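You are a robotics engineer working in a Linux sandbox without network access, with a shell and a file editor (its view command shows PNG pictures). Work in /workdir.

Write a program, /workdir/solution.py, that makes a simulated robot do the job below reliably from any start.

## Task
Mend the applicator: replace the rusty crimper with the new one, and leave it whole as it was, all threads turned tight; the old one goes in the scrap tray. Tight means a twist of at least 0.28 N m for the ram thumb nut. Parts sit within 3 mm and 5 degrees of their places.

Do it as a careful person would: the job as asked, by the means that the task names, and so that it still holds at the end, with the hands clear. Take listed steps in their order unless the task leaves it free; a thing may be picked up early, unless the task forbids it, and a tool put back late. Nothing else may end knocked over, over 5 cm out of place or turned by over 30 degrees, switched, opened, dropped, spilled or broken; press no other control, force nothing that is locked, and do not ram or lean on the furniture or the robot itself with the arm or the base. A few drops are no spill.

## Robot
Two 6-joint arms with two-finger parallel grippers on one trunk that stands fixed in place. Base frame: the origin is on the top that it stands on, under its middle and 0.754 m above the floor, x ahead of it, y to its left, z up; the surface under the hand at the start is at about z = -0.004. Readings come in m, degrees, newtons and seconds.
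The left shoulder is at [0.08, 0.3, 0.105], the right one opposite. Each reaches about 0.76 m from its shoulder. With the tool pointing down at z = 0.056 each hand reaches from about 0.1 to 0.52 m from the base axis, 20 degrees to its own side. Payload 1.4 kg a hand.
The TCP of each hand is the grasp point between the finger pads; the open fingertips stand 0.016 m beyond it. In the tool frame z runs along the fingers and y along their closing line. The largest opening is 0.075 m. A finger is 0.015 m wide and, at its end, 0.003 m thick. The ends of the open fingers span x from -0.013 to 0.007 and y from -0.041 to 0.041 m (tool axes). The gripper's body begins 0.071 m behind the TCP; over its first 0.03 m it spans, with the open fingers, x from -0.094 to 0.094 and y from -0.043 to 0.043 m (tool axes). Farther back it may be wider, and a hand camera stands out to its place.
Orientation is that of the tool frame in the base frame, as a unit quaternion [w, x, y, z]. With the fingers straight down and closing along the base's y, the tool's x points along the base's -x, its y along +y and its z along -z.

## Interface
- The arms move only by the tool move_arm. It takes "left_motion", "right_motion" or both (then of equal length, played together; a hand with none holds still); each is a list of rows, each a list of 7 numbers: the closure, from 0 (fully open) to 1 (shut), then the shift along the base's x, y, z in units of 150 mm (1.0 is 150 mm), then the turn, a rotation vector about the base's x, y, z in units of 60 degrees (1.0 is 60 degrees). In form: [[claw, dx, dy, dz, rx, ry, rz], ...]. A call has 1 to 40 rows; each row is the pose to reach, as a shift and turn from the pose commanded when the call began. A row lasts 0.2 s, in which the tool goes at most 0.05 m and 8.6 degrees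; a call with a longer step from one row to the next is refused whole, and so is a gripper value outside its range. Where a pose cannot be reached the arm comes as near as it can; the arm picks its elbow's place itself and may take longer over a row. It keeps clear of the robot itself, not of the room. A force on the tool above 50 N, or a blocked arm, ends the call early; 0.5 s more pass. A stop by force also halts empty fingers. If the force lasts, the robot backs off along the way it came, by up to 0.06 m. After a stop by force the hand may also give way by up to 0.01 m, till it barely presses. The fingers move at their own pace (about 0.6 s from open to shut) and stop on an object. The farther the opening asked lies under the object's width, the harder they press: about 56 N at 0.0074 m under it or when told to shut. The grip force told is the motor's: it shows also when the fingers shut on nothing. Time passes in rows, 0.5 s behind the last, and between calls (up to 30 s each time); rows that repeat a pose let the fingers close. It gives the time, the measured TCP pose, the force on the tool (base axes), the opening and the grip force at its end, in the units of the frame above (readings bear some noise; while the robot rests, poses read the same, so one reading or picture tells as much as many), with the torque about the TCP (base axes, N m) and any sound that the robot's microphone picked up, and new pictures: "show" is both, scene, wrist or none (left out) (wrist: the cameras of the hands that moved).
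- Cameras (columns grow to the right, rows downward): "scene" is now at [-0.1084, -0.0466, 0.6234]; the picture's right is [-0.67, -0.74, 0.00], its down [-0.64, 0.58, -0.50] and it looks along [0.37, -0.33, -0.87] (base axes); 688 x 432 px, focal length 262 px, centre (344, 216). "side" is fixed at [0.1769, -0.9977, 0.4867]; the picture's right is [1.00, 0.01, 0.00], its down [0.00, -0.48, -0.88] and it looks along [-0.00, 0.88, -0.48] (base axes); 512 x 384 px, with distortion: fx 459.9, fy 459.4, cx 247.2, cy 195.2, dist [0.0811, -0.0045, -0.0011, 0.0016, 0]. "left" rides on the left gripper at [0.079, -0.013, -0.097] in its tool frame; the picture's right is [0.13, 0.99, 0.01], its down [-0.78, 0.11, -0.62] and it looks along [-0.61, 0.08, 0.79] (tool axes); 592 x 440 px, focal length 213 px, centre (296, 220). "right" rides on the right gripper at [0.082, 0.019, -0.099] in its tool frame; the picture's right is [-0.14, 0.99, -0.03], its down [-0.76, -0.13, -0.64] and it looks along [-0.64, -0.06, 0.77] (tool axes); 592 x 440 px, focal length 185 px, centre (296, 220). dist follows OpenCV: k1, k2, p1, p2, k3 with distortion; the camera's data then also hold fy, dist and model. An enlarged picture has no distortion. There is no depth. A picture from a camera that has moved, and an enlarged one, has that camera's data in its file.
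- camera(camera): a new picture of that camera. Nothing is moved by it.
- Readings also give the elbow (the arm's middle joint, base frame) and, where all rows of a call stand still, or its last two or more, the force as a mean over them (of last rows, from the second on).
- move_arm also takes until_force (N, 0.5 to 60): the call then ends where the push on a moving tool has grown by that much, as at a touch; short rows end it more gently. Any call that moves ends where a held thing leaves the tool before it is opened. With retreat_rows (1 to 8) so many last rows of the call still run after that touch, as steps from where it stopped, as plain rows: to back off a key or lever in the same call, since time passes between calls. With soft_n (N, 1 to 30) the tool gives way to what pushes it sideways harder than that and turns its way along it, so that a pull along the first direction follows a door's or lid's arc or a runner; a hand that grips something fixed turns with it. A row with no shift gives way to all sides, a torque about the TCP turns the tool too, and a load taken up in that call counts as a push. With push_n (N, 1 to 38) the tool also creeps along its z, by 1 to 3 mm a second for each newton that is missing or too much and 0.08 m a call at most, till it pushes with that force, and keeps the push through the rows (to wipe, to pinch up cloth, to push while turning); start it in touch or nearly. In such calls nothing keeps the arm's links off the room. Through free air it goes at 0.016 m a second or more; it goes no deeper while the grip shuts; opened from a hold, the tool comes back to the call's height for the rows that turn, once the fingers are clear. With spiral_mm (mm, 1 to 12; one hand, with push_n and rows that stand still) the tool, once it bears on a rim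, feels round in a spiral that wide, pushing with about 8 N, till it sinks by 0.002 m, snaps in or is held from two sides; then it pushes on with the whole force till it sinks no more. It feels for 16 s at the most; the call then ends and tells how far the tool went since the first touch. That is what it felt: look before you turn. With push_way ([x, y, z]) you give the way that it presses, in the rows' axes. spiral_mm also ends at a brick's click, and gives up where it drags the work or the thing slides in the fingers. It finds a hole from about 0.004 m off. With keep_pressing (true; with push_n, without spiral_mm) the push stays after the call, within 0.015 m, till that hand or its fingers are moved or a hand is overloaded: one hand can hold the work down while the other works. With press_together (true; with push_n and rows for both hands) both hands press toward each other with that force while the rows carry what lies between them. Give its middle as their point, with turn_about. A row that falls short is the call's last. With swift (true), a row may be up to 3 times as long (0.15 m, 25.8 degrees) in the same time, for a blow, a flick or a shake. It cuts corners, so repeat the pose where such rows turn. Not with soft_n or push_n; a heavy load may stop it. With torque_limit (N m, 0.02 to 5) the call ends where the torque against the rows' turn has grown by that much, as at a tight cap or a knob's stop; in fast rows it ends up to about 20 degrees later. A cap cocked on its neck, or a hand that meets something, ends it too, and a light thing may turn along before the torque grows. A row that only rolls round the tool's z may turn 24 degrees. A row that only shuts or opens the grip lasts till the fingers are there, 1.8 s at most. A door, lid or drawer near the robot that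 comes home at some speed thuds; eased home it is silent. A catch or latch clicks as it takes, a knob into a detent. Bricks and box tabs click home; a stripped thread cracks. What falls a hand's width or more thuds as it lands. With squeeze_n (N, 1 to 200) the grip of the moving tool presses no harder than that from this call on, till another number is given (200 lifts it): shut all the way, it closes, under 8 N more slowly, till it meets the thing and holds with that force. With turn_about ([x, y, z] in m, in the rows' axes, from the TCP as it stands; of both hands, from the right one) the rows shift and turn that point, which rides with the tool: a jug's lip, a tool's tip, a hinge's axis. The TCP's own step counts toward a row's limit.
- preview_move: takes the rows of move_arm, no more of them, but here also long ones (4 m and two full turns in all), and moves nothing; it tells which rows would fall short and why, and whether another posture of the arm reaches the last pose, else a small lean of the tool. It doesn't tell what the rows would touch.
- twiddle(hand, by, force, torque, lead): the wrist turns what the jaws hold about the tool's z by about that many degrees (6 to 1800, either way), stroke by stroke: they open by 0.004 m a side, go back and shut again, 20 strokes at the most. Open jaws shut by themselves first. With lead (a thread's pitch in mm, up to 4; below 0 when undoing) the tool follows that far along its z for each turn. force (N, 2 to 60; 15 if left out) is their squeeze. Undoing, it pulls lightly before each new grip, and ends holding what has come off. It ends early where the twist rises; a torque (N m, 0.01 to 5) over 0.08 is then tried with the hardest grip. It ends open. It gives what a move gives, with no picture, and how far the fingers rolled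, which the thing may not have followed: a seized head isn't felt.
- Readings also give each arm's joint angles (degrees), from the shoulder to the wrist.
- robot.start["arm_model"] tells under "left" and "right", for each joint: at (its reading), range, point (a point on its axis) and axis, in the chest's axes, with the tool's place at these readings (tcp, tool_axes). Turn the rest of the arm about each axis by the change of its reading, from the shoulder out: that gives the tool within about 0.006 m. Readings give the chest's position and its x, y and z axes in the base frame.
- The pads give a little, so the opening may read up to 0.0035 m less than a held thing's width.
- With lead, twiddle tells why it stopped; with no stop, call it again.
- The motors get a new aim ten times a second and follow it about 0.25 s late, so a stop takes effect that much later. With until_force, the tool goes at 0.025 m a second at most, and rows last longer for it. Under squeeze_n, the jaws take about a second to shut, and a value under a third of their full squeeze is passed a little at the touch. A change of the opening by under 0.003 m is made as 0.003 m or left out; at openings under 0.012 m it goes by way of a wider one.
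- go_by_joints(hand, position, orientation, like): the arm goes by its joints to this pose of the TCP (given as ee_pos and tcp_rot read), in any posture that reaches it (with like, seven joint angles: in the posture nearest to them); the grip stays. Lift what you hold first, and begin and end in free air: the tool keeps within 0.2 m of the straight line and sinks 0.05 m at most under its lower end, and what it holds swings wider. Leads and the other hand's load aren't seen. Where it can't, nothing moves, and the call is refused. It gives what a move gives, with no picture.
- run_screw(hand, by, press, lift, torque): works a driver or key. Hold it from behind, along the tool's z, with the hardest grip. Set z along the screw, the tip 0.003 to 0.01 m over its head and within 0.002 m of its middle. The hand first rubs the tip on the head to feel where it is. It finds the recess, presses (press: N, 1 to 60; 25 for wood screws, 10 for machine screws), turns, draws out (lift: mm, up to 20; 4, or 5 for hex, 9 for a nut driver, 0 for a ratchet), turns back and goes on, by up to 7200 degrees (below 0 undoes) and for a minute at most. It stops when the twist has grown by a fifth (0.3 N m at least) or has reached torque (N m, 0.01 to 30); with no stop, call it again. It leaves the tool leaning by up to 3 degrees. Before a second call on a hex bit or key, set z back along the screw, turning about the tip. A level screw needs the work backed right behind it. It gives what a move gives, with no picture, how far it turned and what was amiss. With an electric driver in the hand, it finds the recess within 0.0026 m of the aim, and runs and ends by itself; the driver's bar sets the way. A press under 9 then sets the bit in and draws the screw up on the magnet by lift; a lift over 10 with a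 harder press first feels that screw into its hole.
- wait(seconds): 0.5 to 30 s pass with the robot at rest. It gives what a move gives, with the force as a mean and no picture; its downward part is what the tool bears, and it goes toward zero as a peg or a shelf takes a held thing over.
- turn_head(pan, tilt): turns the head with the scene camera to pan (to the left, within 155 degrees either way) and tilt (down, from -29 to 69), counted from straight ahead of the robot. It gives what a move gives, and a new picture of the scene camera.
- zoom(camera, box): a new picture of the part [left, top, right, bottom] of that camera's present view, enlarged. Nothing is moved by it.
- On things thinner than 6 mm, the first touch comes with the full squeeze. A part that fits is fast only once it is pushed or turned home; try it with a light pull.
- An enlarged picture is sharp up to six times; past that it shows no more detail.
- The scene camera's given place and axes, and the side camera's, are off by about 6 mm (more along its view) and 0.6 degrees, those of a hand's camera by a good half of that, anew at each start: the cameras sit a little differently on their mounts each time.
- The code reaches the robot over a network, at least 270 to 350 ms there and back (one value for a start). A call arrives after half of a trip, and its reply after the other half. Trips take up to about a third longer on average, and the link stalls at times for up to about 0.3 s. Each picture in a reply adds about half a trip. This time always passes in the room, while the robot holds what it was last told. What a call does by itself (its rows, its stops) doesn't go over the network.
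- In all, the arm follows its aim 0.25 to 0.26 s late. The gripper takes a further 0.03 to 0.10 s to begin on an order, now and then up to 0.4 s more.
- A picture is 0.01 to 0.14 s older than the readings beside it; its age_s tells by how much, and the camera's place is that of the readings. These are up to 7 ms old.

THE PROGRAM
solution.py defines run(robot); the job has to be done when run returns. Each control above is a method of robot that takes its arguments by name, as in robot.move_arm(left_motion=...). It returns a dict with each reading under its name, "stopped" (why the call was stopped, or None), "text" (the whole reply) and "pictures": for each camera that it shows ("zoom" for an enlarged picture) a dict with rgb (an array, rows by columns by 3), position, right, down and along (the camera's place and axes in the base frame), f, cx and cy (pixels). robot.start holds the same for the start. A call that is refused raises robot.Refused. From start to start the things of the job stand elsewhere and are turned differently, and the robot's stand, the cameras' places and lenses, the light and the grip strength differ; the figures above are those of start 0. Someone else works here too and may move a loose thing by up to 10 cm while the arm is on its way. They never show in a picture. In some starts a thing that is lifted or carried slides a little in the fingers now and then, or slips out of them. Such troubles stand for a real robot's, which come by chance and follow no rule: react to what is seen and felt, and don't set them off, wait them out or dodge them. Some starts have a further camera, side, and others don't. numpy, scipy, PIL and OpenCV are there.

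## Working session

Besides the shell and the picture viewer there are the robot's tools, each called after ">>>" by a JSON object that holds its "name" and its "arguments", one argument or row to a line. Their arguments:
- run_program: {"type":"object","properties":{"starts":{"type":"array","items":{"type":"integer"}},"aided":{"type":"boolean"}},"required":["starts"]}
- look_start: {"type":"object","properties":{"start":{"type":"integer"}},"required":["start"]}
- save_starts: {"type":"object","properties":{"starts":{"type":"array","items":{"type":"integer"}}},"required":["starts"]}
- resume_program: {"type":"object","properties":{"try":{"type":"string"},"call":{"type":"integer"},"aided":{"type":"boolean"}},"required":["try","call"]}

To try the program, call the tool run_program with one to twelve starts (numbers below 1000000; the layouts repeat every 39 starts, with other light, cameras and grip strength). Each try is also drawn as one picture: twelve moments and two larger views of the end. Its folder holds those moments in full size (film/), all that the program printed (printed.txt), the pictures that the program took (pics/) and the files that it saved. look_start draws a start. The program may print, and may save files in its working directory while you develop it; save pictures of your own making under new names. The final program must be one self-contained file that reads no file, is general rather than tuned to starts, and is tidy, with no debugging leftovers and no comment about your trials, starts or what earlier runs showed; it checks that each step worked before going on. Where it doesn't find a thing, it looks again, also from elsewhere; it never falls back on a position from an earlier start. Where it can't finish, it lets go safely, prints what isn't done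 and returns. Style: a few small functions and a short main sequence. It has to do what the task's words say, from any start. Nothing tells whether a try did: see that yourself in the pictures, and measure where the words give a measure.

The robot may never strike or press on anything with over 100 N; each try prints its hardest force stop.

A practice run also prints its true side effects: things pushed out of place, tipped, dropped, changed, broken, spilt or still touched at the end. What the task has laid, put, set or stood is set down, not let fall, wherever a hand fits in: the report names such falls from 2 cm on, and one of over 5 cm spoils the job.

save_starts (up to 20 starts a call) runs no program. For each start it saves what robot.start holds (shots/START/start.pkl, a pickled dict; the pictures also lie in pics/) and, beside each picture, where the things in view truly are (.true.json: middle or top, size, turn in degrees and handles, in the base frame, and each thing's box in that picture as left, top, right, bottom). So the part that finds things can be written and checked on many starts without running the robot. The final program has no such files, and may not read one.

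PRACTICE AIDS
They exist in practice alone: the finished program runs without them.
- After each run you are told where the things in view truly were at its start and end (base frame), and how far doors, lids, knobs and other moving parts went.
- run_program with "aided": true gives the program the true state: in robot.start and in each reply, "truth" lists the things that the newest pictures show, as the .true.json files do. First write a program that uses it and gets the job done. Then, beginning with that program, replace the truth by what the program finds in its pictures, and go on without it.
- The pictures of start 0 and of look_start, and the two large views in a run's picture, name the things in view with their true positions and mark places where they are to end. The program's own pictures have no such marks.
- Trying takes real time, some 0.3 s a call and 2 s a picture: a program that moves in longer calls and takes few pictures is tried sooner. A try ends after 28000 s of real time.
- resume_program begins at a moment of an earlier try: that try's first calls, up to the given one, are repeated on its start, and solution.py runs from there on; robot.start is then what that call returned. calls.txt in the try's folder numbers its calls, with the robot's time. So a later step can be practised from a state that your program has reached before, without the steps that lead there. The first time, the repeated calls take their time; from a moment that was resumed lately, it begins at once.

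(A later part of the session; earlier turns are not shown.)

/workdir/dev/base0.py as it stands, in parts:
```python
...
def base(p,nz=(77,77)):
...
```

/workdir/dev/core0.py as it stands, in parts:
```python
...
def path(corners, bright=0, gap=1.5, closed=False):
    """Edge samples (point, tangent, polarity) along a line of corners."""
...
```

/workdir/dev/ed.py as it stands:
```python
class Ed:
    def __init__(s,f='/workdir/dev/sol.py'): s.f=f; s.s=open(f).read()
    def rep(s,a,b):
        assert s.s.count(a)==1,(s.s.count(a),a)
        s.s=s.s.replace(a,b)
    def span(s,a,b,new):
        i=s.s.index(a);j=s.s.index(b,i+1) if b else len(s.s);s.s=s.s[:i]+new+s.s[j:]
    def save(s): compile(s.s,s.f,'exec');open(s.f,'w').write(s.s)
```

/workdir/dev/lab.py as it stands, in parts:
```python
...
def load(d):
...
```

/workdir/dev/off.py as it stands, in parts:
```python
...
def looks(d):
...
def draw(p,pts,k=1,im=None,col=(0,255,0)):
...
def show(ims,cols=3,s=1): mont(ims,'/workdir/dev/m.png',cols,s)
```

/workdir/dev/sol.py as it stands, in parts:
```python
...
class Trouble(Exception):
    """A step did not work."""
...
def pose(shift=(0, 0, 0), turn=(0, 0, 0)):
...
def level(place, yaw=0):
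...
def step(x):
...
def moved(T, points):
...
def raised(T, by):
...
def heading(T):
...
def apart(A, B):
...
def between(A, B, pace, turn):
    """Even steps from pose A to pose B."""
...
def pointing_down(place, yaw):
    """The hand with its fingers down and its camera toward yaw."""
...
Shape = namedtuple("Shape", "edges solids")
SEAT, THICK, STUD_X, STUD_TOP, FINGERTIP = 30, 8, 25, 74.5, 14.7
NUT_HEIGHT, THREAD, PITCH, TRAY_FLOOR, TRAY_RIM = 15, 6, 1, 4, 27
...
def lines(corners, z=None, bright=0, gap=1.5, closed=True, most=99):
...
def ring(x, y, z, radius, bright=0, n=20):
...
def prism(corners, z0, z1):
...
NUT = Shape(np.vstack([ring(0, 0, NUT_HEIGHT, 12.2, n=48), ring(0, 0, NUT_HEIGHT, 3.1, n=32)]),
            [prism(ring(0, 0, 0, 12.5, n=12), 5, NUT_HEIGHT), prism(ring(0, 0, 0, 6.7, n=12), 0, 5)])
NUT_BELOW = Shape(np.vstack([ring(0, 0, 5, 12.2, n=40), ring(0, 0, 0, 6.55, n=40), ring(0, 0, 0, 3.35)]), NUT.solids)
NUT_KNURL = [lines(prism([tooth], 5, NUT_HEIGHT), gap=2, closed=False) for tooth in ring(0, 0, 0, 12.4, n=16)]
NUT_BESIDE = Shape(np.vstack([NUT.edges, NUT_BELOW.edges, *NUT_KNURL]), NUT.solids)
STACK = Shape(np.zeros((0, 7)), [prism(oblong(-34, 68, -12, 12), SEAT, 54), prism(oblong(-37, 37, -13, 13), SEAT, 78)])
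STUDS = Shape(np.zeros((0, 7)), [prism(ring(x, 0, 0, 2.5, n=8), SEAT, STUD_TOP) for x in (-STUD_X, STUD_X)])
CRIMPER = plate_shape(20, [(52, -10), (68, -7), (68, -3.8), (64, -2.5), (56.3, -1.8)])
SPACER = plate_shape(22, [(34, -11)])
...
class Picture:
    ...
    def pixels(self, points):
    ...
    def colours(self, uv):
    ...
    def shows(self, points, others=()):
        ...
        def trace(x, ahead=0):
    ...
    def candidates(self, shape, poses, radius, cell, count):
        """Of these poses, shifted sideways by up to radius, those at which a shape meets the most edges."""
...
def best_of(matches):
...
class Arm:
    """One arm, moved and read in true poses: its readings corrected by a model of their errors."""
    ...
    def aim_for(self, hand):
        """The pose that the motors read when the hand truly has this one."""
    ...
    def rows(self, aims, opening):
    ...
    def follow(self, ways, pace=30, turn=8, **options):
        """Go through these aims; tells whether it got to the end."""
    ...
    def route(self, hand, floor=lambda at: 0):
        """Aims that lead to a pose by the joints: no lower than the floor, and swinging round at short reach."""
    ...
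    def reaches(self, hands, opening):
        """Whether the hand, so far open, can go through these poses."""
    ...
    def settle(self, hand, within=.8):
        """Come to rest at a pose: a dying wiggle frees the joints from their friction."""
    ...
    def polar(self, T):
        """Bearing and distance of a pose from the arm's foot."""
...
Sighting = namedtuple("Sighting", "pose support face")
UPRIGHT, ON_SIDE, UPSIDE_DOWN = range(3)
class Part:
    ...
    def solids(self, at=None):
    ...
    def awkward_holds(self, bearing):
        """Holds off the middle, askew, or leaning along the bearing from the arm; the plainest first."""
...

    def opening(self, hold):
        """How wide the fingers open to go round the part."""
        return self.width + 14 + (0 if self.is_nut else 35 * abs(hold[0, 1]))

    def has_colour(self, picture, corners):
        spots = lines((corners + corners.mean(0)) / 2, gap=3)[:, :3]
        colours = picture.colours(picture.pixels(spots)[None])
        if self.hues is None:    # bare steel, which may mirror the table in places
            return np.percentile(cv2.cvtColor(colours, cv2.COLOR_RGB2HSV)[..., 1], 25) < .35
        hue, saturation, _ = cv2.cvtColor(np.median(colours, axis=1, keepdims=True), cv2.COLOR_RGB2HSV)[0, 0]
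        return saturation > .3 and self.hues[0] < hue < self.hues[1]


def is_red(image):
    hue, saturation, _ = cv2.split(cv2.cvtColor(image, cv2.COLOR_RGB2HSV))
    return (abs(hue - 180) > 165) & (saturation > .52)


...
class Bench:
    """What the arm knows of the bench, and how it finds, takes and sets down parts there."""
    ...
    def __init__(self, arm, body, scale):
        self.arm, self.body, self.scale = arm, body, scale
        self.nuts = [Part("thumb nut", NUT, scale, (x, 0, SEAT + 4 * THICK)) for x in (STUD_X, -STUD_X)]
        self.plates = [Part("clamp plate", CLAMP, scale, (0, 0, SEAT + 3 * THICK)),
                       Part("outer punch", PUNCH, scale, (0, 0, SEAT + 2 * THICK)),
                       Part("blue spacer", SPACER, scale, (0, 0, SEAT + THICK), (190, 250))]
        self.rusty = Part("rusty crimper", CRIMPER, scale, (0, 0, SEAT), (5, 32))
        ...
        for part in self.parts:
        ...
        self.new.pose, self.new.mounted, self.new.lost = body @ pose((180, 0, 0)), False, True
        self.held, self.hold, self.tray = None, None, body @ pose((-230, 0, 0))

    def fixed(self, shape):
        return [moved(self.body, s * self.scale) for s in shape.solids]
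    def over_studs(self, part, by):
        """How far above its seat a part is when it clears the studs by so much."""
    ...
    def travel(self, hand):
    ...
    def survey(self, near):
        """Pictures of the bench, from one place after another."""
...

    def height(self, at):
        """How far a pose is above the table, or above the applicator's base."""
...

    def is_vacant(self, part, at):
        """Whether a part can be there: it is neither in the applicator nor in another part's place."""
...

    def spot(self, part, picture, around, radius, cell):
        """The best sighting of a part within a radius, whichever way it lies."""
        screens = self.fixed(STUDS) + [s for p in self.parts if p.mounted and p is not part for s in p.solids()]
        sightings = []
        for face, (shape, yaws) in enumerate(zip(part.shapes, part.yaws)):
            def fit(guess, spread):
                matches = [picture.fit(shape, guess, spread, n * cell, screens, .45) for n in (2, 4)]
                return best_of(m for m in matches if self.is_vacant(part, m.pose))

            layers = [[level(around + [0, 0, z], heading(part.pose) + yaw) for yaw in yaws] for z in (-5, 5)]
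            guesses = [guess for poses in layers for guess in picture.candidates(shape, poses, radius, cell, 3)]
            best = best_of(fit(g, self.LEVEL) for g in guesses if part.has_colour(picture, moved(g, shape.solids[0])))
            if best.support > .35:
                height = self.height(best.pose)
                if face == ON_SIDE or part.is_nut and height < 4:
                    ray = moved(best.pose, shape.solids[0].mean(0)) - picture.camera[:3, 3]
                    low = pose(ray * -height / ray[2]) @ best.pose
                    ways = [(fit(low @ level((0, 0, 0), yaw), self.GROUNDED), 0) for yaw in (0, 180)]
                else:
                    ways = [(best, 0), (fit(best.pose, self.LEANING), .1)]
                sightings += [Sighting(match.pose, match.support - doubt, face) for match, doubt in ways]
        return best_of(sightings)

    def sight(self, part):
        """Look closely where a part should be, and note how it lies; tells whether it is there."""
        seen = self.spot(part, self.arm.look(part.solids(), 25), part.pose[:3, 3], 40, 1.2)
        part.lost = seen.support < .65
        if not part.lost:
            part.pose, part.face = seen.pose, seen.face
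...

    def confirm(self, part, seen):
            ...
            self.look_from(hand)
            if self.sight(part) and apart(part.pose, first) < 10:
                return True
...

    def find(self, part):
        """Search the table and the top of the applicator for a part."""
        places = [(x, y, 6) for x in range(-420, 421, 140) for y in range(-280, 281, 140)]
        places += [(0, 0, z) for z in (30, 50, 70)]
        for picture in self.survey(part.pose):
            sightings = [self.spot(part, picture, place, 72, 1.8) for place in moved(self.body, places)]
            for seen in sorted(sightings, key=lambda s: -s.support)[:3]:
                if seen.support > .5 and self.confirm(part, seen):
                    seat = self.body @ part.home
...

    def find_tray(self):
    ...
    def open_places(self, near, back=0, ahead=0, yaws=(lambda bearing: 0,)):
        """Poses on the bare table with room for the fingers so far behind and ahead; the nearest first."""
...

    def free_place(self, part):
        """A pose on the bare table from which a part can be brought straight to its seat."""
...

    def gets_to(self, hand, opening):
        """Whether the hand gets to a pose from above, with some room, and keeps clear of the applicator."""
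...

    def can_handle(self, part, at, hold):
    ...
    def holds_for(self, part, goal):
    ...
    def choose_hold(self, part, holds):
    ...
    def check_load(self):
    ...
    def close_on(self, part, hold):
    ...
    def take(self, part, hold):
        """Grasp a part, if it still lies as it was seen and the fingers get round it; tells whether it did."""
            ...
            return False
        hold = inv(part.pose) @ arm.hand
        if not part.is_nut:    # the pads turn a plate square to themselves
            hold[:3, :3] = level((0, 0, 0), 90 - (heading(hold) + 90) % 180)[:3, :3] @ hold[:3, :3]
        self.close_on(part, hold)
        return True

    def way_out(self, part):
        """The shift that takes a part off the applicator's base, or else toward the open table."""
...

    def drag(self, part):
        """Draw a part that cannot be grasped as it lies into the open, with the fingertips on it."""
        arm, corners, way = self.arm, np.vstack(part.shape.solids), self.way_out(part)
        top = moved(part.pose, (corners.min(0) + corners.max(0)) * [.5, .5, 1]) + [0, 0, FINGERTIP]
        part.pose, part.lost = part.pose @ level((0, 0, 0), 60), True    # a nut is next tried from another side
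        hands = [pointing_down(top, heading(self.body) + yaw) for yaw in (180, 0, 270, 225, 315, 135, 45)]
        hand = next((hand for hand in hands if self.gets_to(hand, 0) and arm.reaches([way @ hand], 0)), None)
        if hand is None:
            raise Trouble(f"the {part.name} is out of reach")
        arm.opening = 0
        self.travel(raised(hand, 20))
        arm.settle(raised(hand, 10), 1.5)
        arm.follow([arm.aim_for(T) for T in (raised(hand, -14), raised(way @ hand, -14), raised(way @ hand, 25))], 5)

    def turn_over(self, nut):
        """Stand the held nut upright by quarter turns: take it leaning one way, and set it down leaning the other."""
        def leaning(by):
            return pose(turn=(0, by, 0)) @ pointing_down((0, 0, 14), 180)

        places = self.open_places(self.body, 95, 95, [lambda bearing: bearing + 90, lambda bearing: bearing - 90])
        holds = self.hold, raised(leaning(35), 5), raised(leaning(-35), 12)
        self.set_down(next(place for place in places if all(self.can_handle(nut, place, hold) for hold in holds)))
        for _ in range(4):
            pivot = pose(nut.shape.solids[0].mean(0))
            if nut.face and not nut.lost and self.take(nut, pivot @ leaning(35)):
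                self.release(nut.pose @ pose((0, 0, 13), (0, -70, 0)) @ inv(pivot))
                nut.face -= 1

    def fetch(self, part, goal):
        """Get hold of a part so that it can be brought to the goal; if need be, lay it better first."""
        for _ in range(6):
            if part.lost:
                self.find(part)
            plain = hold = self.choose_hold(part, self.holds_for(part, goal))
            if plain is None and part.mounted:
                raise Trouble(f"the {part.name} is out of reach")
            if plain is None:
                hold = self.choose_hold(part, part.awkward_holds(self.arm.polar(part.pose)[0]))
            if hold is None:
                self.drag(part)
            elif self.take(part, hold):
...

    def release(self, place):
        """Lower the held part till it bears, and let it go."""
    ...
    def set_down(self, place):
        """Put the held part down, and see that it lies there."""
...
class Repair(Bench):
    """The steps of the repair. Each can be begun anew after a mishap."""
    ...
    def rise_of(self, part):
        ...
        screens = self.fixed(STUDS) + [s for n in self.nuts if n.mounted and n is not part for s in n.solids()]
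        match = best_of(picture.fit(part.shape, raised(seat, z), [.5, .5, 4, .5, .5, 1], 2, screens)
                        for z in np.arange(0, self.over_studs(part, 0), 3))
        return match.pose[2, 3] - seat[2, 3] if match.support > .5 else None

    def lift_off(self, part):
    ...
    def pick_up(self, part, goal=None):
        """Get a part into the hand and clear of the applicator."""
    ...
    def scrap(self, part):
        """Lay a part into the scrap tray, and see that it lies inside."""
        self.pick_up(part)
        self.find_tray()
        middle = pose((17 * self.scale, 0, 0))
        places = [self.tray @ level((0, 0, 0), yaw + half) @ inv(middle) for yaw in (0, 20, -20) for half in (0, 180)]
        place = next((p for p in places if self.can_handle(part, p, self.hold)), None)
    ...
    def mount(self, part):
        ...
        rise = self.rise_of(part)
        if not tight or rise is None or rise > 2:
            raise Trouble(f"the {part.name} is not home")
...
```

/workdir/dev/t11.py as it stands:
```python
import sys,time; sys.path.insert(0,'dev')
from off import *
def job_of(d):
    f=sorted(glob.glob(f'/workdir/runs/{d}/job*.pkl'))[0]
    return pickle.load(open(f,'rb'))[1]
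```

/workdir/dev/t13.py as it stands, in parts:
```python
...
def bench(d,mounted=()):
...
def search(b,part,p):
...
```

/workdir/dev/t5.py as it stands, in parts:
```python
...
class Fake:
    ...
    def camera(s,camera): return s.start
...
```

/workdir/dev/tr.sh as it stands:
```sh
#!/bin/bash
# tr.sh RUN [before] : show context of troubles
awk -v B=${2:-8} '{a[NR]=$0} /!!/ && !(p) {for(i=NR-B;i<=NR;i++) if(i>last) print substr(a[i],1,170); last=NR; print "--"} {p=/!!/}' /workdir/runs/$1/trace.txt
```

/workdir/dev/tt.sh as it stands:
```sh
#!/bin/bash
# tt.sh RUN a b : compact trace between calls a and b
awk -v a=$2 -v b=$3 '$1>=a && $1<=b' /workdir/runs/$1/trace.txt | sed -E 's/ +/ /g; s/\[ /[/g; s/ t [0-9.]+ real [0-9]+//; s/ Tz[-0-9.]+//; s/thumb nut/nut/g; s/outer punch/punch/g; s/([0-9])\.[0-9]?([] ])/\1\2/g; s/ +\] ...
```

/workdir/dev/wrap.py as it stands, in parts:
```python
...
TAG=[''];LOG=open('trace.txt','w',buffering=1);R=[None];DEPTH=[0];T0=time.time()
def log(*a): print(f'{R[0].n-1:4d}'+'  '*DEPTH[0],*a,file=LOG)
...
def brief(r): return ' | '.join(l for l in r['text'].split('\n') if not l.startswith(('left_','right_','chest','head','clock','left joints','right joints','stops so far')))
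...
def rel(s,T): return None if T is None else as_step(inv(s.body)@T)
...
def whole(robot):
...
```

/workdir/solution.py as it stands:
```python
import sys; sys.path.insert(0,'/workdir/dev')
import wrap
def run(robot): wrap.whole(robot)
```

View /workdir/dev/m.png

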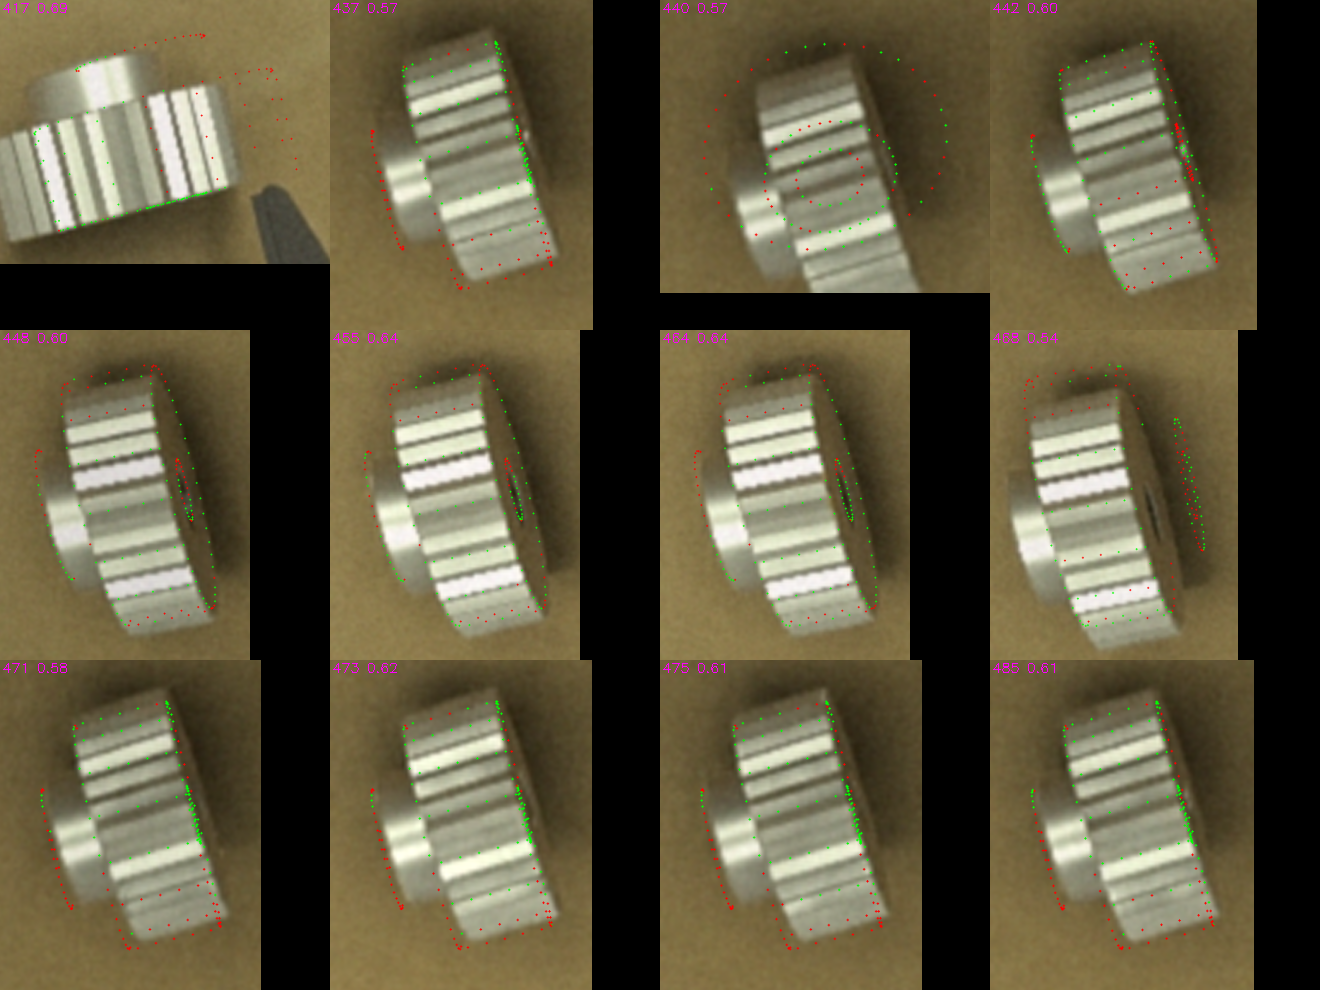

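```bash
cd /workdir/dev && python - <<'E'
from ed import Ed
e=Ed()
e.span('''    def spot(self, part''','''    def sight(self''','''    def spot(self, part, picture, around, radius, cell):
        """The best sighting of a part within a radius, whichever way it lies."""
        def fit(guesses, spread, reaches=(2, 4)):
            matches = [picture.fit(shape, g, spread, n * cell, screens, .45) for g, n in product(guesses, reaches)]
            return best_of(m for m in matches if self.is_vacant(part, m.pose))

        def grounded(at):
            ray = moved(at, shape.solids[0].mean(0)) - picture.camera[:3, 3]
            at = pose(ray * -self.height(at) / ray[2]) @ at
            nudges = product((-2, 0, 2), (-5, -2.5, 0, 2.5, 5), (0, 180)) if face == ON_SIDE else [(0, 0, 0)]
            return fit([at @ level((x, y, 0), yaw) for x, y, yaw in nudges], self.GROUNDED, [1.5])

        screens = self.fixed(STUDS) + [s for p in self.parts if p.mounted and p is not part for s in p.solids()]
        sightings = []
        for face, (shape, yaws) in enumerate(zip(part.shapes, part.yaws)):
            layers = [[level(around + [0, 0, z], heading(part.pose) + yaw) for yaw in yaws] for z in (-5, 5)]
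            guesses = [guess for poses in layers for guess in picture.candidates(shape, poses, radius, cell, 3)]
            best = fit([g for g in guesses if part.has_colour(picture, moved(g, shape.solids[0]))], self.LEVEL)
            if best.support > .35:
                if face == ON_SIDE or part.is_nut and self.height(best.pose) < 4:
                    ways = [(grounded(best.pose), 0)]
                else:
                    ways = [(best, 0), (fit([best.pose], self.LEANING), .1)]
                sightings += [Sighting(match.pose, match.support - doubt, face) for match, doubt in ways]
        return best_of(sightings)

''')
e.save()
E
python t15.py; python - <<'E'
from ed import Ed
e=Ed()
e.rep('''np.vstack([NUT.edges, NUT_BELOW.edges, *NUT_KNURL])''','''np.vstack([NUT.edges[:48], NUT.edges[48::3], NUT_BELOW.edges[:80], NUT_BELOW.edges[80::2], *NUT_KNURL])''')
e.save()
E
python t15.py
```

```text
91 good 57 t 42.94343447685242
417:0.79X 430:0.62 434:0.79 437:0.62X 440:0.6 442:0.64 446:0.8 448:0.76 451:0.68 455:0.64 464:0.65 468:0.77 471:0.6 473:0.62 475:0.62 481:0.85 483:0.73 485:0.63X 488:0.81 504:0.69 506:0.8 508:0.7 740:0.81 742:0.72 744:0.64 749:0.81 751:0.73 753:0.6 766:0.58 768:0.62 770:0.64 798:0.72 800:0.71 814:0.75 827:0.73 841:0.79 843:0.63 845:0.84 848:0.75 869:0.8 871:0.84 873:0.86 875:0.87 877:0.88 880:0.75 898:0.74 900:0.72X 902:0.91 904:0.78 908:0.59X 912:0.57 916:0.57 919:0.9 921:0.62 923:0.81 926:0.82 928:0.6 930:0.84 933:0.9 935:0.58X 937:0.82 941:0.85 944:0.83 957:0.78 959:0.59 961:0.88 964:0.72 983:0.74 985:0.75 990:0.63 993:0.6X 997:0.62X 1000:0.8 1002:0.66 1004:0.81 1007:0.74 1091:0.73 1093:0.75X 1106:0.6 1110:0.63 1113:0.85 1115:0.57 1117:0.81 1120:0.86 1122:0.6X 1124:0.8 1127:0.85 1129:0.57X 1131:0.8 1141:0.79 1160:0.8
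91 good 74 t 41.39093494415283
417:0.76X 430:0.76 434:0.78 437:0.66 440:0.66 442:0.69 446:0.77 448:0.71 451:0.64 455:0.66 464:0.66 468:0.78 471:0.66 473:0.66 475:0.73 481:0.85 483:0.76 485:0.66 488:0.81 504:0.67 506:0.79 508:0.72 740:0.8 742:0.77 744:0.69 749:0.83 751:0.74 753:0.66 766:0.67 768:0.68 770:0.65 798:0.68 800:0.72 814:0.76 827:0.75 841:0.78 843:0.65 845:0.82 848:0.73 869:0.78 871:0.82 873:0.85 875:0.85 877:0.87 880:0.75 898:0.75 900:0.72X 902:0.89 904:0.76 908:0.62 912:0.63 916:0.64 919:0.87 921:0.7 923:0.81 926:0.83 928:0.64 930:0.83 933:0.89 935:0.64 937:0.81 941:0.8 944:0.81 957:0.77 959:0.65 961:0.8 964:0.74 983:0.73 985:0.73 990:0.71 993:0.61 997:0.64 1000:0.77 1002:0.71 1004:0.82 1007:0.72 1091:0.71 1093:0.74X 1106:0.66 1110:0.7 1113:0.83 1115:0.64 1117:0.85 1120:0.85 1122:0.62 1124:0.79 1127:0.85 1129:0.64 1131:0.78 1141:0.77 1160:0.83
```

View /workdir/dev/m.png

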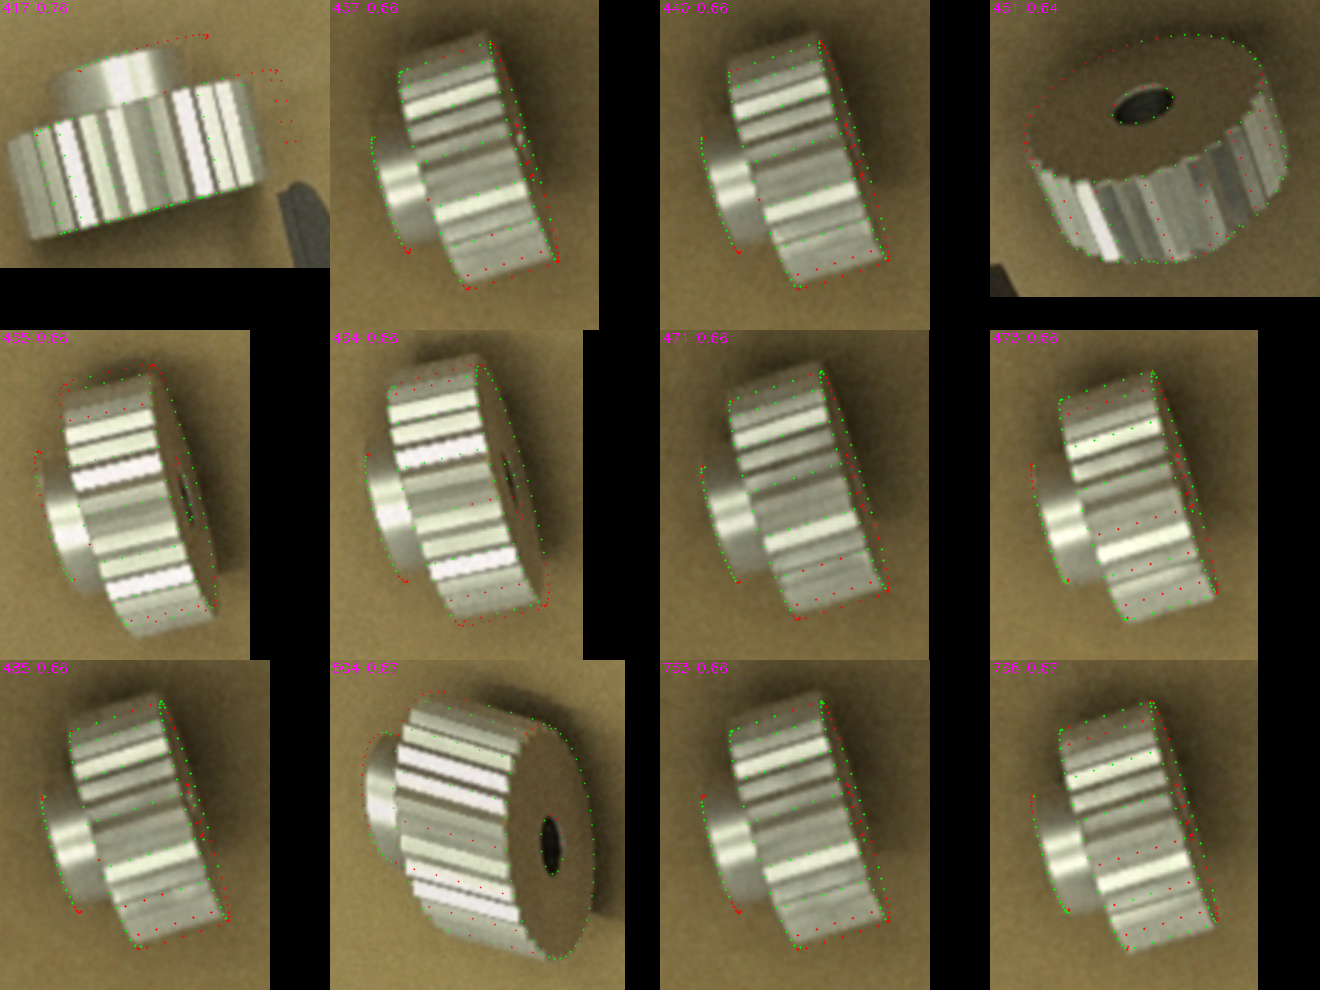

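```bash
cd /workdir; dev/tr.sh 026_start126 9 | sed -E 's/ +/ /g' | cut -c1-130; cd dev; cat > t16.py <<'E'
"""surroundings of sightings"""
from t13 import *
import re
for d in sys.argv[1:]:
    b=bench(d);P={p.n:p for p in looks(d)};rows=[]
    for l in open(f'/workdir/runs/{d}/trace.txt'):
        m=re.search(r'spot (.*) r40 ([\d.]+) face (\d) \[(.*)\]',l)
        if m and float(m[2])>.6:
            v=np.array([float(x) for x in m[4].split()]);p=P[int(l[:4])];T=b.body@step(v)
            pts=moved(T,ring(0,0,0,30,n=40)[:,:3]);pts=pts[p.shows(pts)]
            h,s,_=cv2.cvtColor(p.colours(p.pixels(pts)[None]),cv2.COLOR_RGB2HSV)[0].T
            rows.append((v[1]>(95 if d.endswith('154') else 195),np.percentile(s,60),abs(v[1])<60 and -130<v[0]<100))
    R=np.array(rows);f=lambda a:np.percentile(a,[0,10,50,90,100]).round(2) if len(a) else None
    print(d,'far',int(R[:,0].sum()),f(R[R[:,0]>0,1]),'table',f(R[(R[:,0]==0)&(R[:,2]==0),1]),'base',f(R[R[:,2]>0,1]))
E
python t16.py 026_start154 025_start113 025_start114 025_start112 025_start115 026_start146 026_start140 026_start126
```

```text
 224 > fetch new crimper t 554.1 real 516
 227 choose_hold new crimper None
 229 choose_hold new crimper [-22. 0. 16.2] yaw 0.0 tilt 0.0
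 231 spot new crimper r40 0.94 face 0 [162.1 -95.7 13.3 -0.3 0. 179. ]
 234 settle [ 0. 0.3 0.4 0.1 0. -0.2] F[-0.6 0.6 0.6] Tz-0.01 gap33.5
 236 close_on new crimper gap -0.5 [-20.2 0.7 14.8] yaw 0.0 tilt 0.4
 244 free_place new crimper [155.4 8.3 0. 0. 0. 0. ]
 244 > set_down t 585.8 real 544
 249 spot new crimper r40 0.47 face 1 [181.6 12.5 1.3 -0. -0.4 179.5]
 249 !! set_down the new crimper does not lie where it was put
--
 306 close_on outer punch gap -0.9 [ 1. -0.8 17. ] yaw -0.0 tilt 0.0
 306 > lower_on outer punch t 713.5 real 641
 308 measure_hold 0.88 [ 0.4 0.1 16.2] yaw -0.4 tilt 0.3
 309 see_body 1.00 [ 0.7 0.2 0.2 0. 0. -0.1]
 311 settle [-0.4 -0.3 0. 0.2 -0. 0. ] F[-0.4 0.3 -0.5] Tz0.02 gap22.7
 312 slide [-0.6 0. -1.7 0.1 -0.1 0.2] F[ 0.4 -0.3 0.3] Tz0.05 gap22.7
 313 slide [-0.2 -0. 2.6 0.2 -0.2 0.2] F[-0.3 1.8 4.4] Tz0.05 gap22.7
 316 see_body 1.00 [0.6 0.1 0.5 0. 0. 0.1]
 317 rise_of outer punch 4.4 0.67 0.70 0.71 0.57
 317 !! mount outer punch the outer punch is not home
--
026_start154 far 80 [0.15 0.16 0.19 0.76 0.78] table [0.44 0.45 0.46 0.48 0.71] base None
025_start113 far 54 [0.07 0.13 0.17 0.71 0.72] table [0.3  0.32 0.33 0.34 0.45] base None
025_start114 far 29 [0.08 0.11 0.27 0.33 0.34] table [0.34 0.36 0.42 0.73 0.74] base [0.24 0.24 0.32 0.42 0.44]
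025_start112 far 0 None table [0.32 0.33 0.33 0.36 0.42] base [0.18 0.19 0.22 0.34 0.36]Traceback (most recent call last):
  File "/workdir/dev/t16.py", line 11, in <module>
    h,s,_=cv2.cvtColor(p.colours(p.pixels(pts)[None]),cv2.COLOR_RGB2HSV)[0].T
                       ~~~~~~~~~^^^^^^^^^^^^^^^^^^^^^
  File "/workdir/dev/sol.py", line 227, in colours
    return cv2.remap(self.image, uv.astype("f4"), None, cv2.INTER_LINEAR, borderMode=cv2.BORDER_REPLICATE)
           ~~~~~~~~~^^^^^^^^^^^^^^^^^^^^^^^^^^^^^^^^^^^^^^^^^^^^^^^^^^^^^^^^^^^^^^^^^^^^^^^^^^^^^^^^^^^^^^
cv2.error: OpenCV(4.12.0) /io/opencv/modules/imgproc/src/imgwarp.cpp:1703: error: (-215:Assertion failed) !_map1.empty() in function 'remap'
```

```bash
cd /workdir && dev/tt.sh 026_start126 249 262 | head; dev/tt.sh 026_start126 317 335; cd dev; python - <<'E'
from t14 import *
d='026_start126';b=bench(d);P={p.n:p for p in looks(d)}
ims=[cv2.resize(P[249].rgb,(500,372))]
pu=b.plates[1];p=P[317]
for z in (0,4.4):
    T=b.body@pose((.6,.1,.5+z))@pu.home
    ims.append(cv2.resize(draw(p,moved(T,pu.shape.edges[:,:3]),2),(740,550),interpolation=cv2.INTER_AREA))
show(ims,3)
E
```

```text
 249 spot new crimper r40 0.47 face 1 [181 12 1 -0 -0 179]
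 249 !! set_down the new crimper does not lie where it was put
 249 !! fetch new crimper the new crimper does not lie where it was put
 249 !! mount new crimper the new crimper does not lie where it was put
 249 > mount new crimper
 249 > find new crimper
 252 spot new crimper r72 1.00 face 0 [154 7 0 0 0 -0]
 253 spot new crimper r40 1.00 face 0 [154 7 0 0 -0 -0]
 255 spot new crimper r40 0.99 face 0 [154 8 -0 -0 -0 -0]
 255 confirm new crimper True
 317 rise_of punch 4 0.67 0.70 0.71 0.57
 317 !! mount punch the punch is not home
 317 > mount punch
 317 > fetch punch
 320 choose_hold punch [0 0 16] yaw 180 tilt 0.0
 324 settle [-0 -0 -0 -0 0 -0] F[0 -0 0] gap37.8
 325 close_on punch gap -0 [0 -0 15] yaw -180 tilt 0.1
 325 > lift_off punch
 326 slide [0 -0 -0 0 -0 -0] F[-0 -1 -3] gap22.7
 326 > lower_on punch
 328 measure_hold 0.87 [0 -0 15] yaw 179 tilt 0.1
 329 see_body 1.00 [-0 0 0 0 0 -0]
 333 settle [0 -0 -0 0 0 0] F[-0 -0 -1] gap22.7
 334 slide [-0 0 -0 -0 0 0] F[0 -1 1] gap22.7
 335 slide [0 0 2 0 0 0] F[0 -0 5] gap22.7
```

View /workdir/dev/m.png

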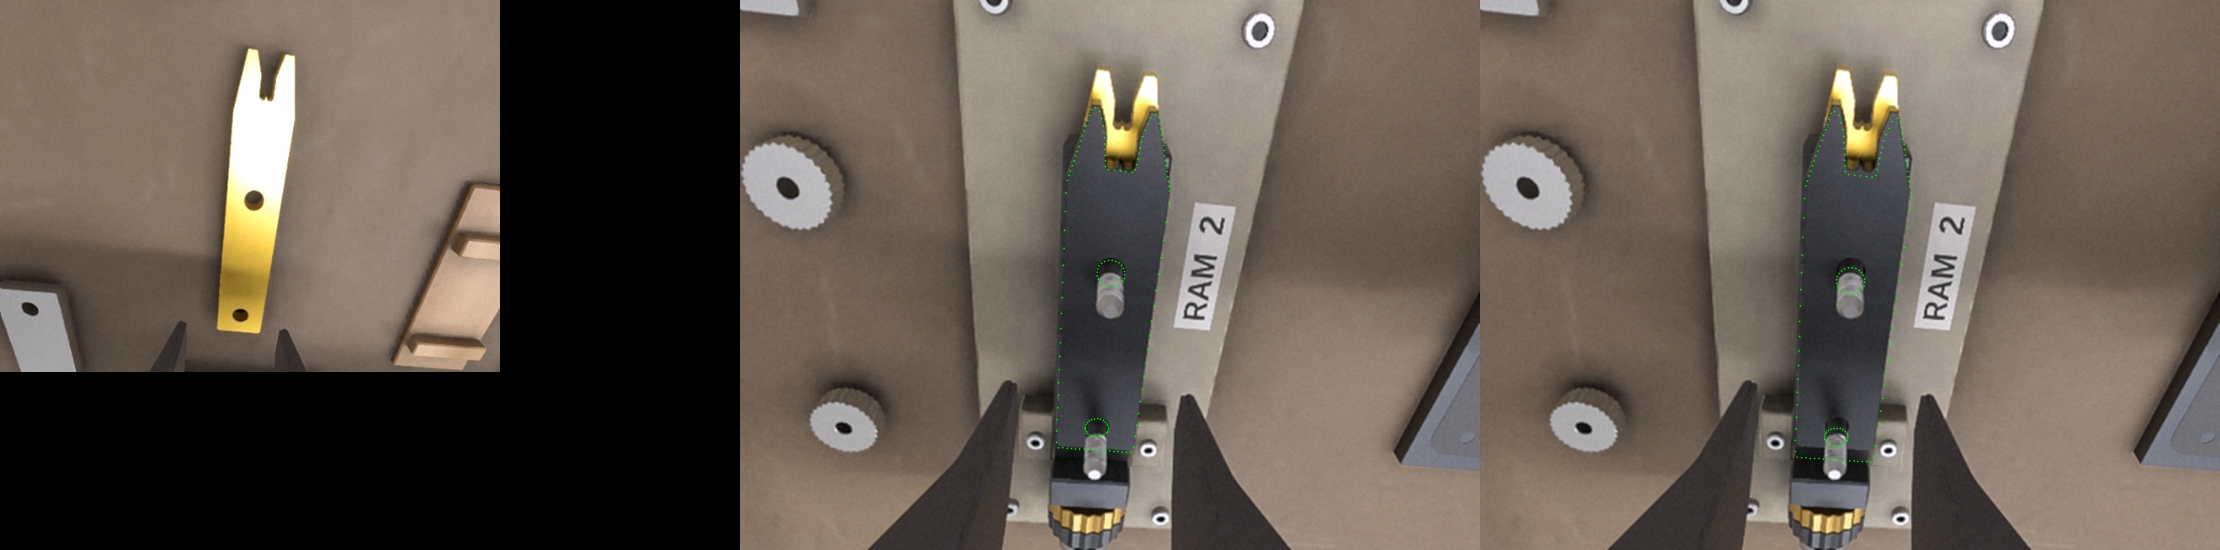

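```bash
cd /workdir/dev && python - <<'E'
from ed import Ed
e=Ed()
e.span('''NUT_KNURL = ''','''STACK = ''','''NUT_KNURL = [lines(prism([tooth], 5, NUT_HEIGHT), gap=2, closed=False) for tooth in ring(0, 0, 0, 12.4, n=16)]
NUT_RIMS = [ring(0, 0, z, r, n=n) for z, r, n in
            ((NUT_HEIGHT, 12.2, 48), (NUT_HEIGHT, 3.1, 10), (5, 12.2, 40), (0, 6.55, 40), (0, 3.35, 10))]
NUT_BESIDE = Shape(np.vstack(NUT_RIMS + NUT_KNURL), NUT.solids)
''')
e.span('''    def has_colour(self''','''def is_red''','''    def has_colour(self, picture, corners):
        """Whether the part's colour shows between these corners, glare and reflections aside."""
        spots = lines((corners + corners.mean(0)) / 2, gap=3)[:, :3]
        hue, saturation, _ = cv2.cvtColor(picture.colours(picture.pixels(spots)[None]), cv2.COLOR_RGB2HSV)[0].T
        if self.hues is None:
            return np.mean(saturation < .35) > .25
        return np.mean(saturation > .3) > .2 and self.hues[0] < np.median(hue[saturation > .3]) < self.hues[1]


''')
e.rep('''    def opening(self, hold):''','''    def squared(self, hold):
        """What a hold becomes as the pads turn a plate square to themselves."""
        turn = 0 if self.is_nut else 90 - (heading(hold) + 90) % 180
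        return level(hold[:3, 3], turn) @ pose(-hold[:3, 3]) @ hold

    def opening(self, hold):''')
e.rep('''        hold = inv(part.pose) @ arm.hand
        if not part.is_nut:    # the pads turn a plate square to themselves
            hold[:3, :3] = level((0, 0, 0), 90 - (heading(hold) + 90) % 180)[:3, :3] @ hold[:3, :3]
        self.close_on(part, hold)
''','''        self.close_on(part, part.squared(inv(part.pose) @ arm.hand))
''')
e.span('''    def height(self, at):''','''    def is_vacant''','''    def over_base(self, at):
        x, y, _ = (inv(self.body) @ at)[:3, 3] / self.scale
        return -120 < x < 90 and abs(y) < 45

    def height(self, at):
        """How far a pose is above the table, or above the applicator's base."""
        return at[2, 3] - self.body[2, 3] - (9 * self.scale if self.over_base(at) else 1)

''')
e.rep('''part.is_nut and self.height(best.pose) < 4:''','''part.is_nut and (self.height(best.pose) < 4 or not self.over_base(best.pose)):''')
e.rep('''        part.lost = seen.support < .65
''','''        part.lost = seen.support < (.6 if part.is_nut else .65)
''')
e.rep('''apart(part.pose, first) < 10:''','''apart(part.pose, first) < (7 if part.is_nut else 10):''')
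e.span('''        places = [(x, y, 6) for x in range(-420''','''            for seen in sorted''','''        places = [(x, y, 6) for x in range(-420, 421, 140) for y in range(-280, 281, 140)]
        places = moved(self.body, places + [(0, 0, z) for z in (30, 50, 70)])
        places = places[norm(places - self.arm.foot, axis=1) < 560]
        for picture in self.survey(part.pose):
            sightings = [self.spot(part, picture, place, 72, 1.8) for place in places]
''')
e.span('''    def free_place(self''','''    def gets_to(self''','''    def free_place(self, part, hold=None):
        """A place beyond the applicator to lay a part, if need be by this hold, and to take it from to its seat."""
        hold = self.hold if self.held else hold
        holds = part.holds()[:1] if part.is_nut else self.holds_for(part, self.body @ part.home)
        yaws = [lambda _, by=by: heading(self.body) + by for by in (0, 180, 90, 270)]
        for place in self.open_places(self.beyond, *((0, 0) if part.is_nut else (14, part.reach - 20)), yaws):
            if any(self.can_handle(part, place, other) for other in holds) and (
                    hold is None or self.can_handle(part, place, hold)):
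                return place

''')
e.rep('''        self.held, self.hold, self.tray = None, None, body @ pose((-230, 0, 0))
''','''        self.held, self.hold, self.tray = None, None, body @ pose((-230, 0, 0))
        self.beyond = body @ pose((0, -80 * np.sign(moved(inv(body), arm.foot)[1]), 0))
''')
e.span('''    def drag(self, part):''','''    def release(self''','''    def drag(self, part):
        """Draw a part that cannot be grasped as it lies into the open, with the fingertips on it."""
        arm, corners, way = self.arm, np.vstack(part.shape.solids), self.way_out(part)
        middle, arm_length = (corners.min(0) + corners.max(0)) * [.5, .5, 1], np.ptp(corners[:, 0]) / 2 - 7
        tops = moved(part.pose, [middle + [x * arm_length, 0, FINGERTIP] for x in (0, 1, -1)])
        part.pose, part.lost = part.pose @ level((0, 0, 0), 60), True    # a nut is next tried from another side
        hands = [pointing_down(top, arm.polar(part.pose)[0] + 180 + roll)
                 for top in tops for roll in sorted(range(-105, 106, 15), key=abs)]
        hand = next((hand for hand in hands if self.gets_to(hand, 0) and arm.reaches([way @ hand], 0)), None)
        if hand is None:
            raise Trouble(f"the {part.name} is out of reach")
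        arm.opening = 0
        self.travel(raised(hand, 20))
        arm.settle(raised(hand, 10), 1.5)
        arm.follow([arm.aim_for(T) for T in (raised(hand, -14), raised(way @ hand, -14), raised(way @ hand, 25))], 5)

    def turn_over(self, nut, hold):
        """Stand a nut upright by quarter turns: take it leaning one way, and set it down leaning the other."""
        def leaning(by):
            return pose(turn=(0, by, 0)) @ pointing_down((0, 0, 14), 180)

        places = self.open_places(nut.pose, 95, 95, [lambda bearing: bearing + 90, lambda bearing: bearing - 90])
        holds = hold, raised(leaning(35), 5), raised(leaning(-35), 12)
        place = next(place for place in places if all(self.can_handle(nut, place, way) for way in holds))
        if not self.take(nut, hold):
            return
        self.set_down(place)
        for _ in range(4):
            pivot = pose(nut.shape.solids[0].mean(0))
            if nut.face and not nut.lost and self.take(nut, pivot @ leaning(35)):
                self.release(nut.pose @ pose((0, 0, 13), (0, -70, 0)) @ inv(pivot))
                nut.face -= 1

    def lay_better(self, part):
        """Move a part that the hand cannot take plainly to a place where it can."""
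        hold = self.choose_hold(part, part.awkward_holds(self.arm.polar(part.pose)[0]))
        if hold is None:
            self.drag(part)
        elif part.face:
            self.turn_over(part, hold)
        else:
            place = self.free_place(part, part.squared(hold))
            if self.take(part, hold):
                self.set_down(place)

    def fetch(self, part, goal):
        """Get hold of a part so that it can be brought to the goal."""
        for _ in range(6):
            if part.lost:
                self.find(part)
            hold = None if part.face else self.choose_hold(part, self.holds_for(part, goal))
            if hold is None and part.mounted:
                raise Trouble(f"the {part.name} is out of reach")
            if hold is None:
                self.lay_better(part)
            elif self.take(part, hold):
                return
        raise Trouble(f"the {part.name} could not be grasped")

''')
e.rep('''        match = best_of(picture.fit(part.shape, raised(seat, z), [.5, .5, 4, .5, .5, 1], 2, screens)
                        for z in np.arange(0, self.over_studs(part, 0), 3))
        return match.pose[2, 3] - seat[2, 3] if match.support > .5 else None
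''','''        matches = [picture.fit(part.shape, raised(seat, z), [.5, .5, 4, .5, .5, 1], 2, screens)
                   for z in np.arange(0, self.over_studs(part, 0), 3)]
        enough = max(.5, best_of(matches).support - .1)
        return min((m.pose[2, 3] - seat[2, 3] for m in matches if m.support > enough), key=abs, default=None)
''')
e.rep('''        self.pick_up(part)
        self.find_tray()
        middle''','''        self.find_tray()
        self.pick_up(part)
        middle''')
e.save()
E
awk 'length>120{print FILENAME": "FNR}' sol.py; python t15.py | head -1; sed -n 1,30p t11.py; timeout 550 python t13.py 106 107 108 2>&1 | grep thumb
```

```text
import sys,time; sys.path.insert(0,'dev')
from off import *
def job_of(d):
    f=sorted(glob.glob(f'/workdir/runs/{d}/job*.pkl'))[0]
    return pickle.load(open(f,'rb'))[1]Traceback (most recent call last):
  File "/workdir/dev/t15.py", line 3, in <module>
    d='026_start154';b=bench(d);nut=b.nuts[0];ims=[];res=[];t=time.time()
                       ~~~~~^^^
  File "/workdir/dev/t13.py", line 4, in bench
    J=job_of(d);b=Repair(None,J['body'],J['scale'])
                  ~~~~~~^^^^^^^^^^^^^^^^^^^^^^^^^^^
  File "/workdir/dev/sol.py", line 711, in __init__
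    self.beyond = body @ pose((0, -80 * np.sign(moved(inv(body), arm.foot)[1]), 0))
                                                                 ^^^^^^^^
AttributeError: 'NoneType' object has no attribute 'foot'
```

```bash
cd /workdir/dev && sed -i 's/rise is None or rise > 2:/rise is None or abs(rise) > 2.5:/' sol.py && python - <<'E'
from ed import Ed
e=Ed('/workdir/dev/t13.py')
e.rep("J=job_of(d);b=Repair(None,J['body'],J['scale'])","a,J=pickle.load(open(sorted(glob.glob(f'/workdir/runs/{d}/job*.pkl'))[0],'rb'));arm=Arm.__new__(Arm);arm.__dict__.update(a);b=Repair(arm,J['body'],J['scale'])")
e.save()
E
python t15.py | head -1; (timeout 500 python t13.py 109 110 111 2>&1 | grep thumb > /tmp/o2 &) ; timeout 500 python t13.py 106 107 108 2>&1 | grep thumb | awk '{printf "%s | ",$0}' | sed 's/thumb //g; s/, /,/g'; sleep 20; cat /tmp/o2 | awk '{printf "%s | ",$0}' | sed 's/thumb //g; s/, /,/g'
```

```text
91 good 71 t 40.96895384788513
106 100 0.77 f1 [41,66,1,0,0,89] | 106 102 0.82 f1 [40,66,1,0,0,89] | 106 180 0.88 f2 [-46,-10,23,2,-16,0] | 106 182 0.89 f2 [-47,-10,24,2,-15,0] | 106 184 0.72 f0 [-46,-11,18,1,-14,0] | 107 87 1.00 f2 [116,49,1,0,0,0] | 107 89 0.70 f0 [113,48,1,0,0,0] | 107 91 0.87 f2 [117,49,1,0,0,0] | 107 144 0.56 f1 [-2,-32,10,0,0,90] | 107 148 0.56 f1 [21,-33,10,0,0,90] | 108 102 0.76 f0 [26,0,71,0,0,0] | 108 104 0.71 f0 [26,-1,73,0,0,0] | 108 106 0.69 f0 [26,-1,70,0,0,0] | 109 86 1.00 f0 [43,38,10,0,0,0] | 109 88 1.00 f0 [42,38,10,0,0,0] | 109 90 1.00 f0 [43,38,10,0,0,0] | 109 142 0.85 f0 [-26,0,72,0,0,0] | 109 144 0.80 f0 [-27,-1,74,0,0,0] | 109 146 0.92 f0 [-28,0,71,0,0,0] | 110 71 0.57 f1 [88,87,1,0,0,-40] | 110 73 0.72 f2 [91,90,1,0,0,0] | 110 136 0.84 f0 [-25,1,67,0,0,0] | 110 138 0.91 f0 [-26,0,69,0,0,0] | 110 140 0.80 f0 [-26,0,66,0,0,0]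 | 111 102 0.62 f0 [-24,1,68,0,0,0] | 111 179 0.63 f1 [4,-32,9,0,0,90] | 
```

```bash
cd /workdir && cat > dev/drops3.py <<'E'
import sys,os; sys.path.insert(0,'/workdir/dev')
from wrap import *
import wrap
def run(robot):
    seed=int(os.getcwd().split('start')[-1].split('_')[0]);rng=np.random.default_rng(seed)
    done=set();_travel=Bench.travel
    def travel(job,hand):
        arm=job.arm;part=job.held;key=(id(part),TAG[0].startswith('lower_on'))
        if seed>=1000 and part and key not in done and apart(hand,arm.hand)>30:
            done.add(key)
            if rng.random()<(.6 if part.is_nut else .4):
                ways=arm.route(hand,job.floor);aims=[x for a,b in zip([arm.aim]+ways,ways) for x in between(a,b,30,8)]
                k=min(int(rng.integers(2,7)),len(aims)-2)
                rows=arm.rows(aims[:k+2],0)[arm.side+'_motion']
                for r in rows[k:]: r[0]=.4
                arm.reply=arm.robot.move_arm(**{arm.side+'_motion':rows});arm.aim=arm.told if arm.reply['stopped'] else aims[k+1];arm.opening=45
                log('DROPPED',part.name,key[1],rel(job,arm.hand)[:3],brief(arm.reply)[:100])
                return job.check_load()
        return _travel(job,hand)
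    Bench.travel=travel
    wrap.whole(robot)
E
cp dev/drops3.py solution.py
```

```text
(no output)
```

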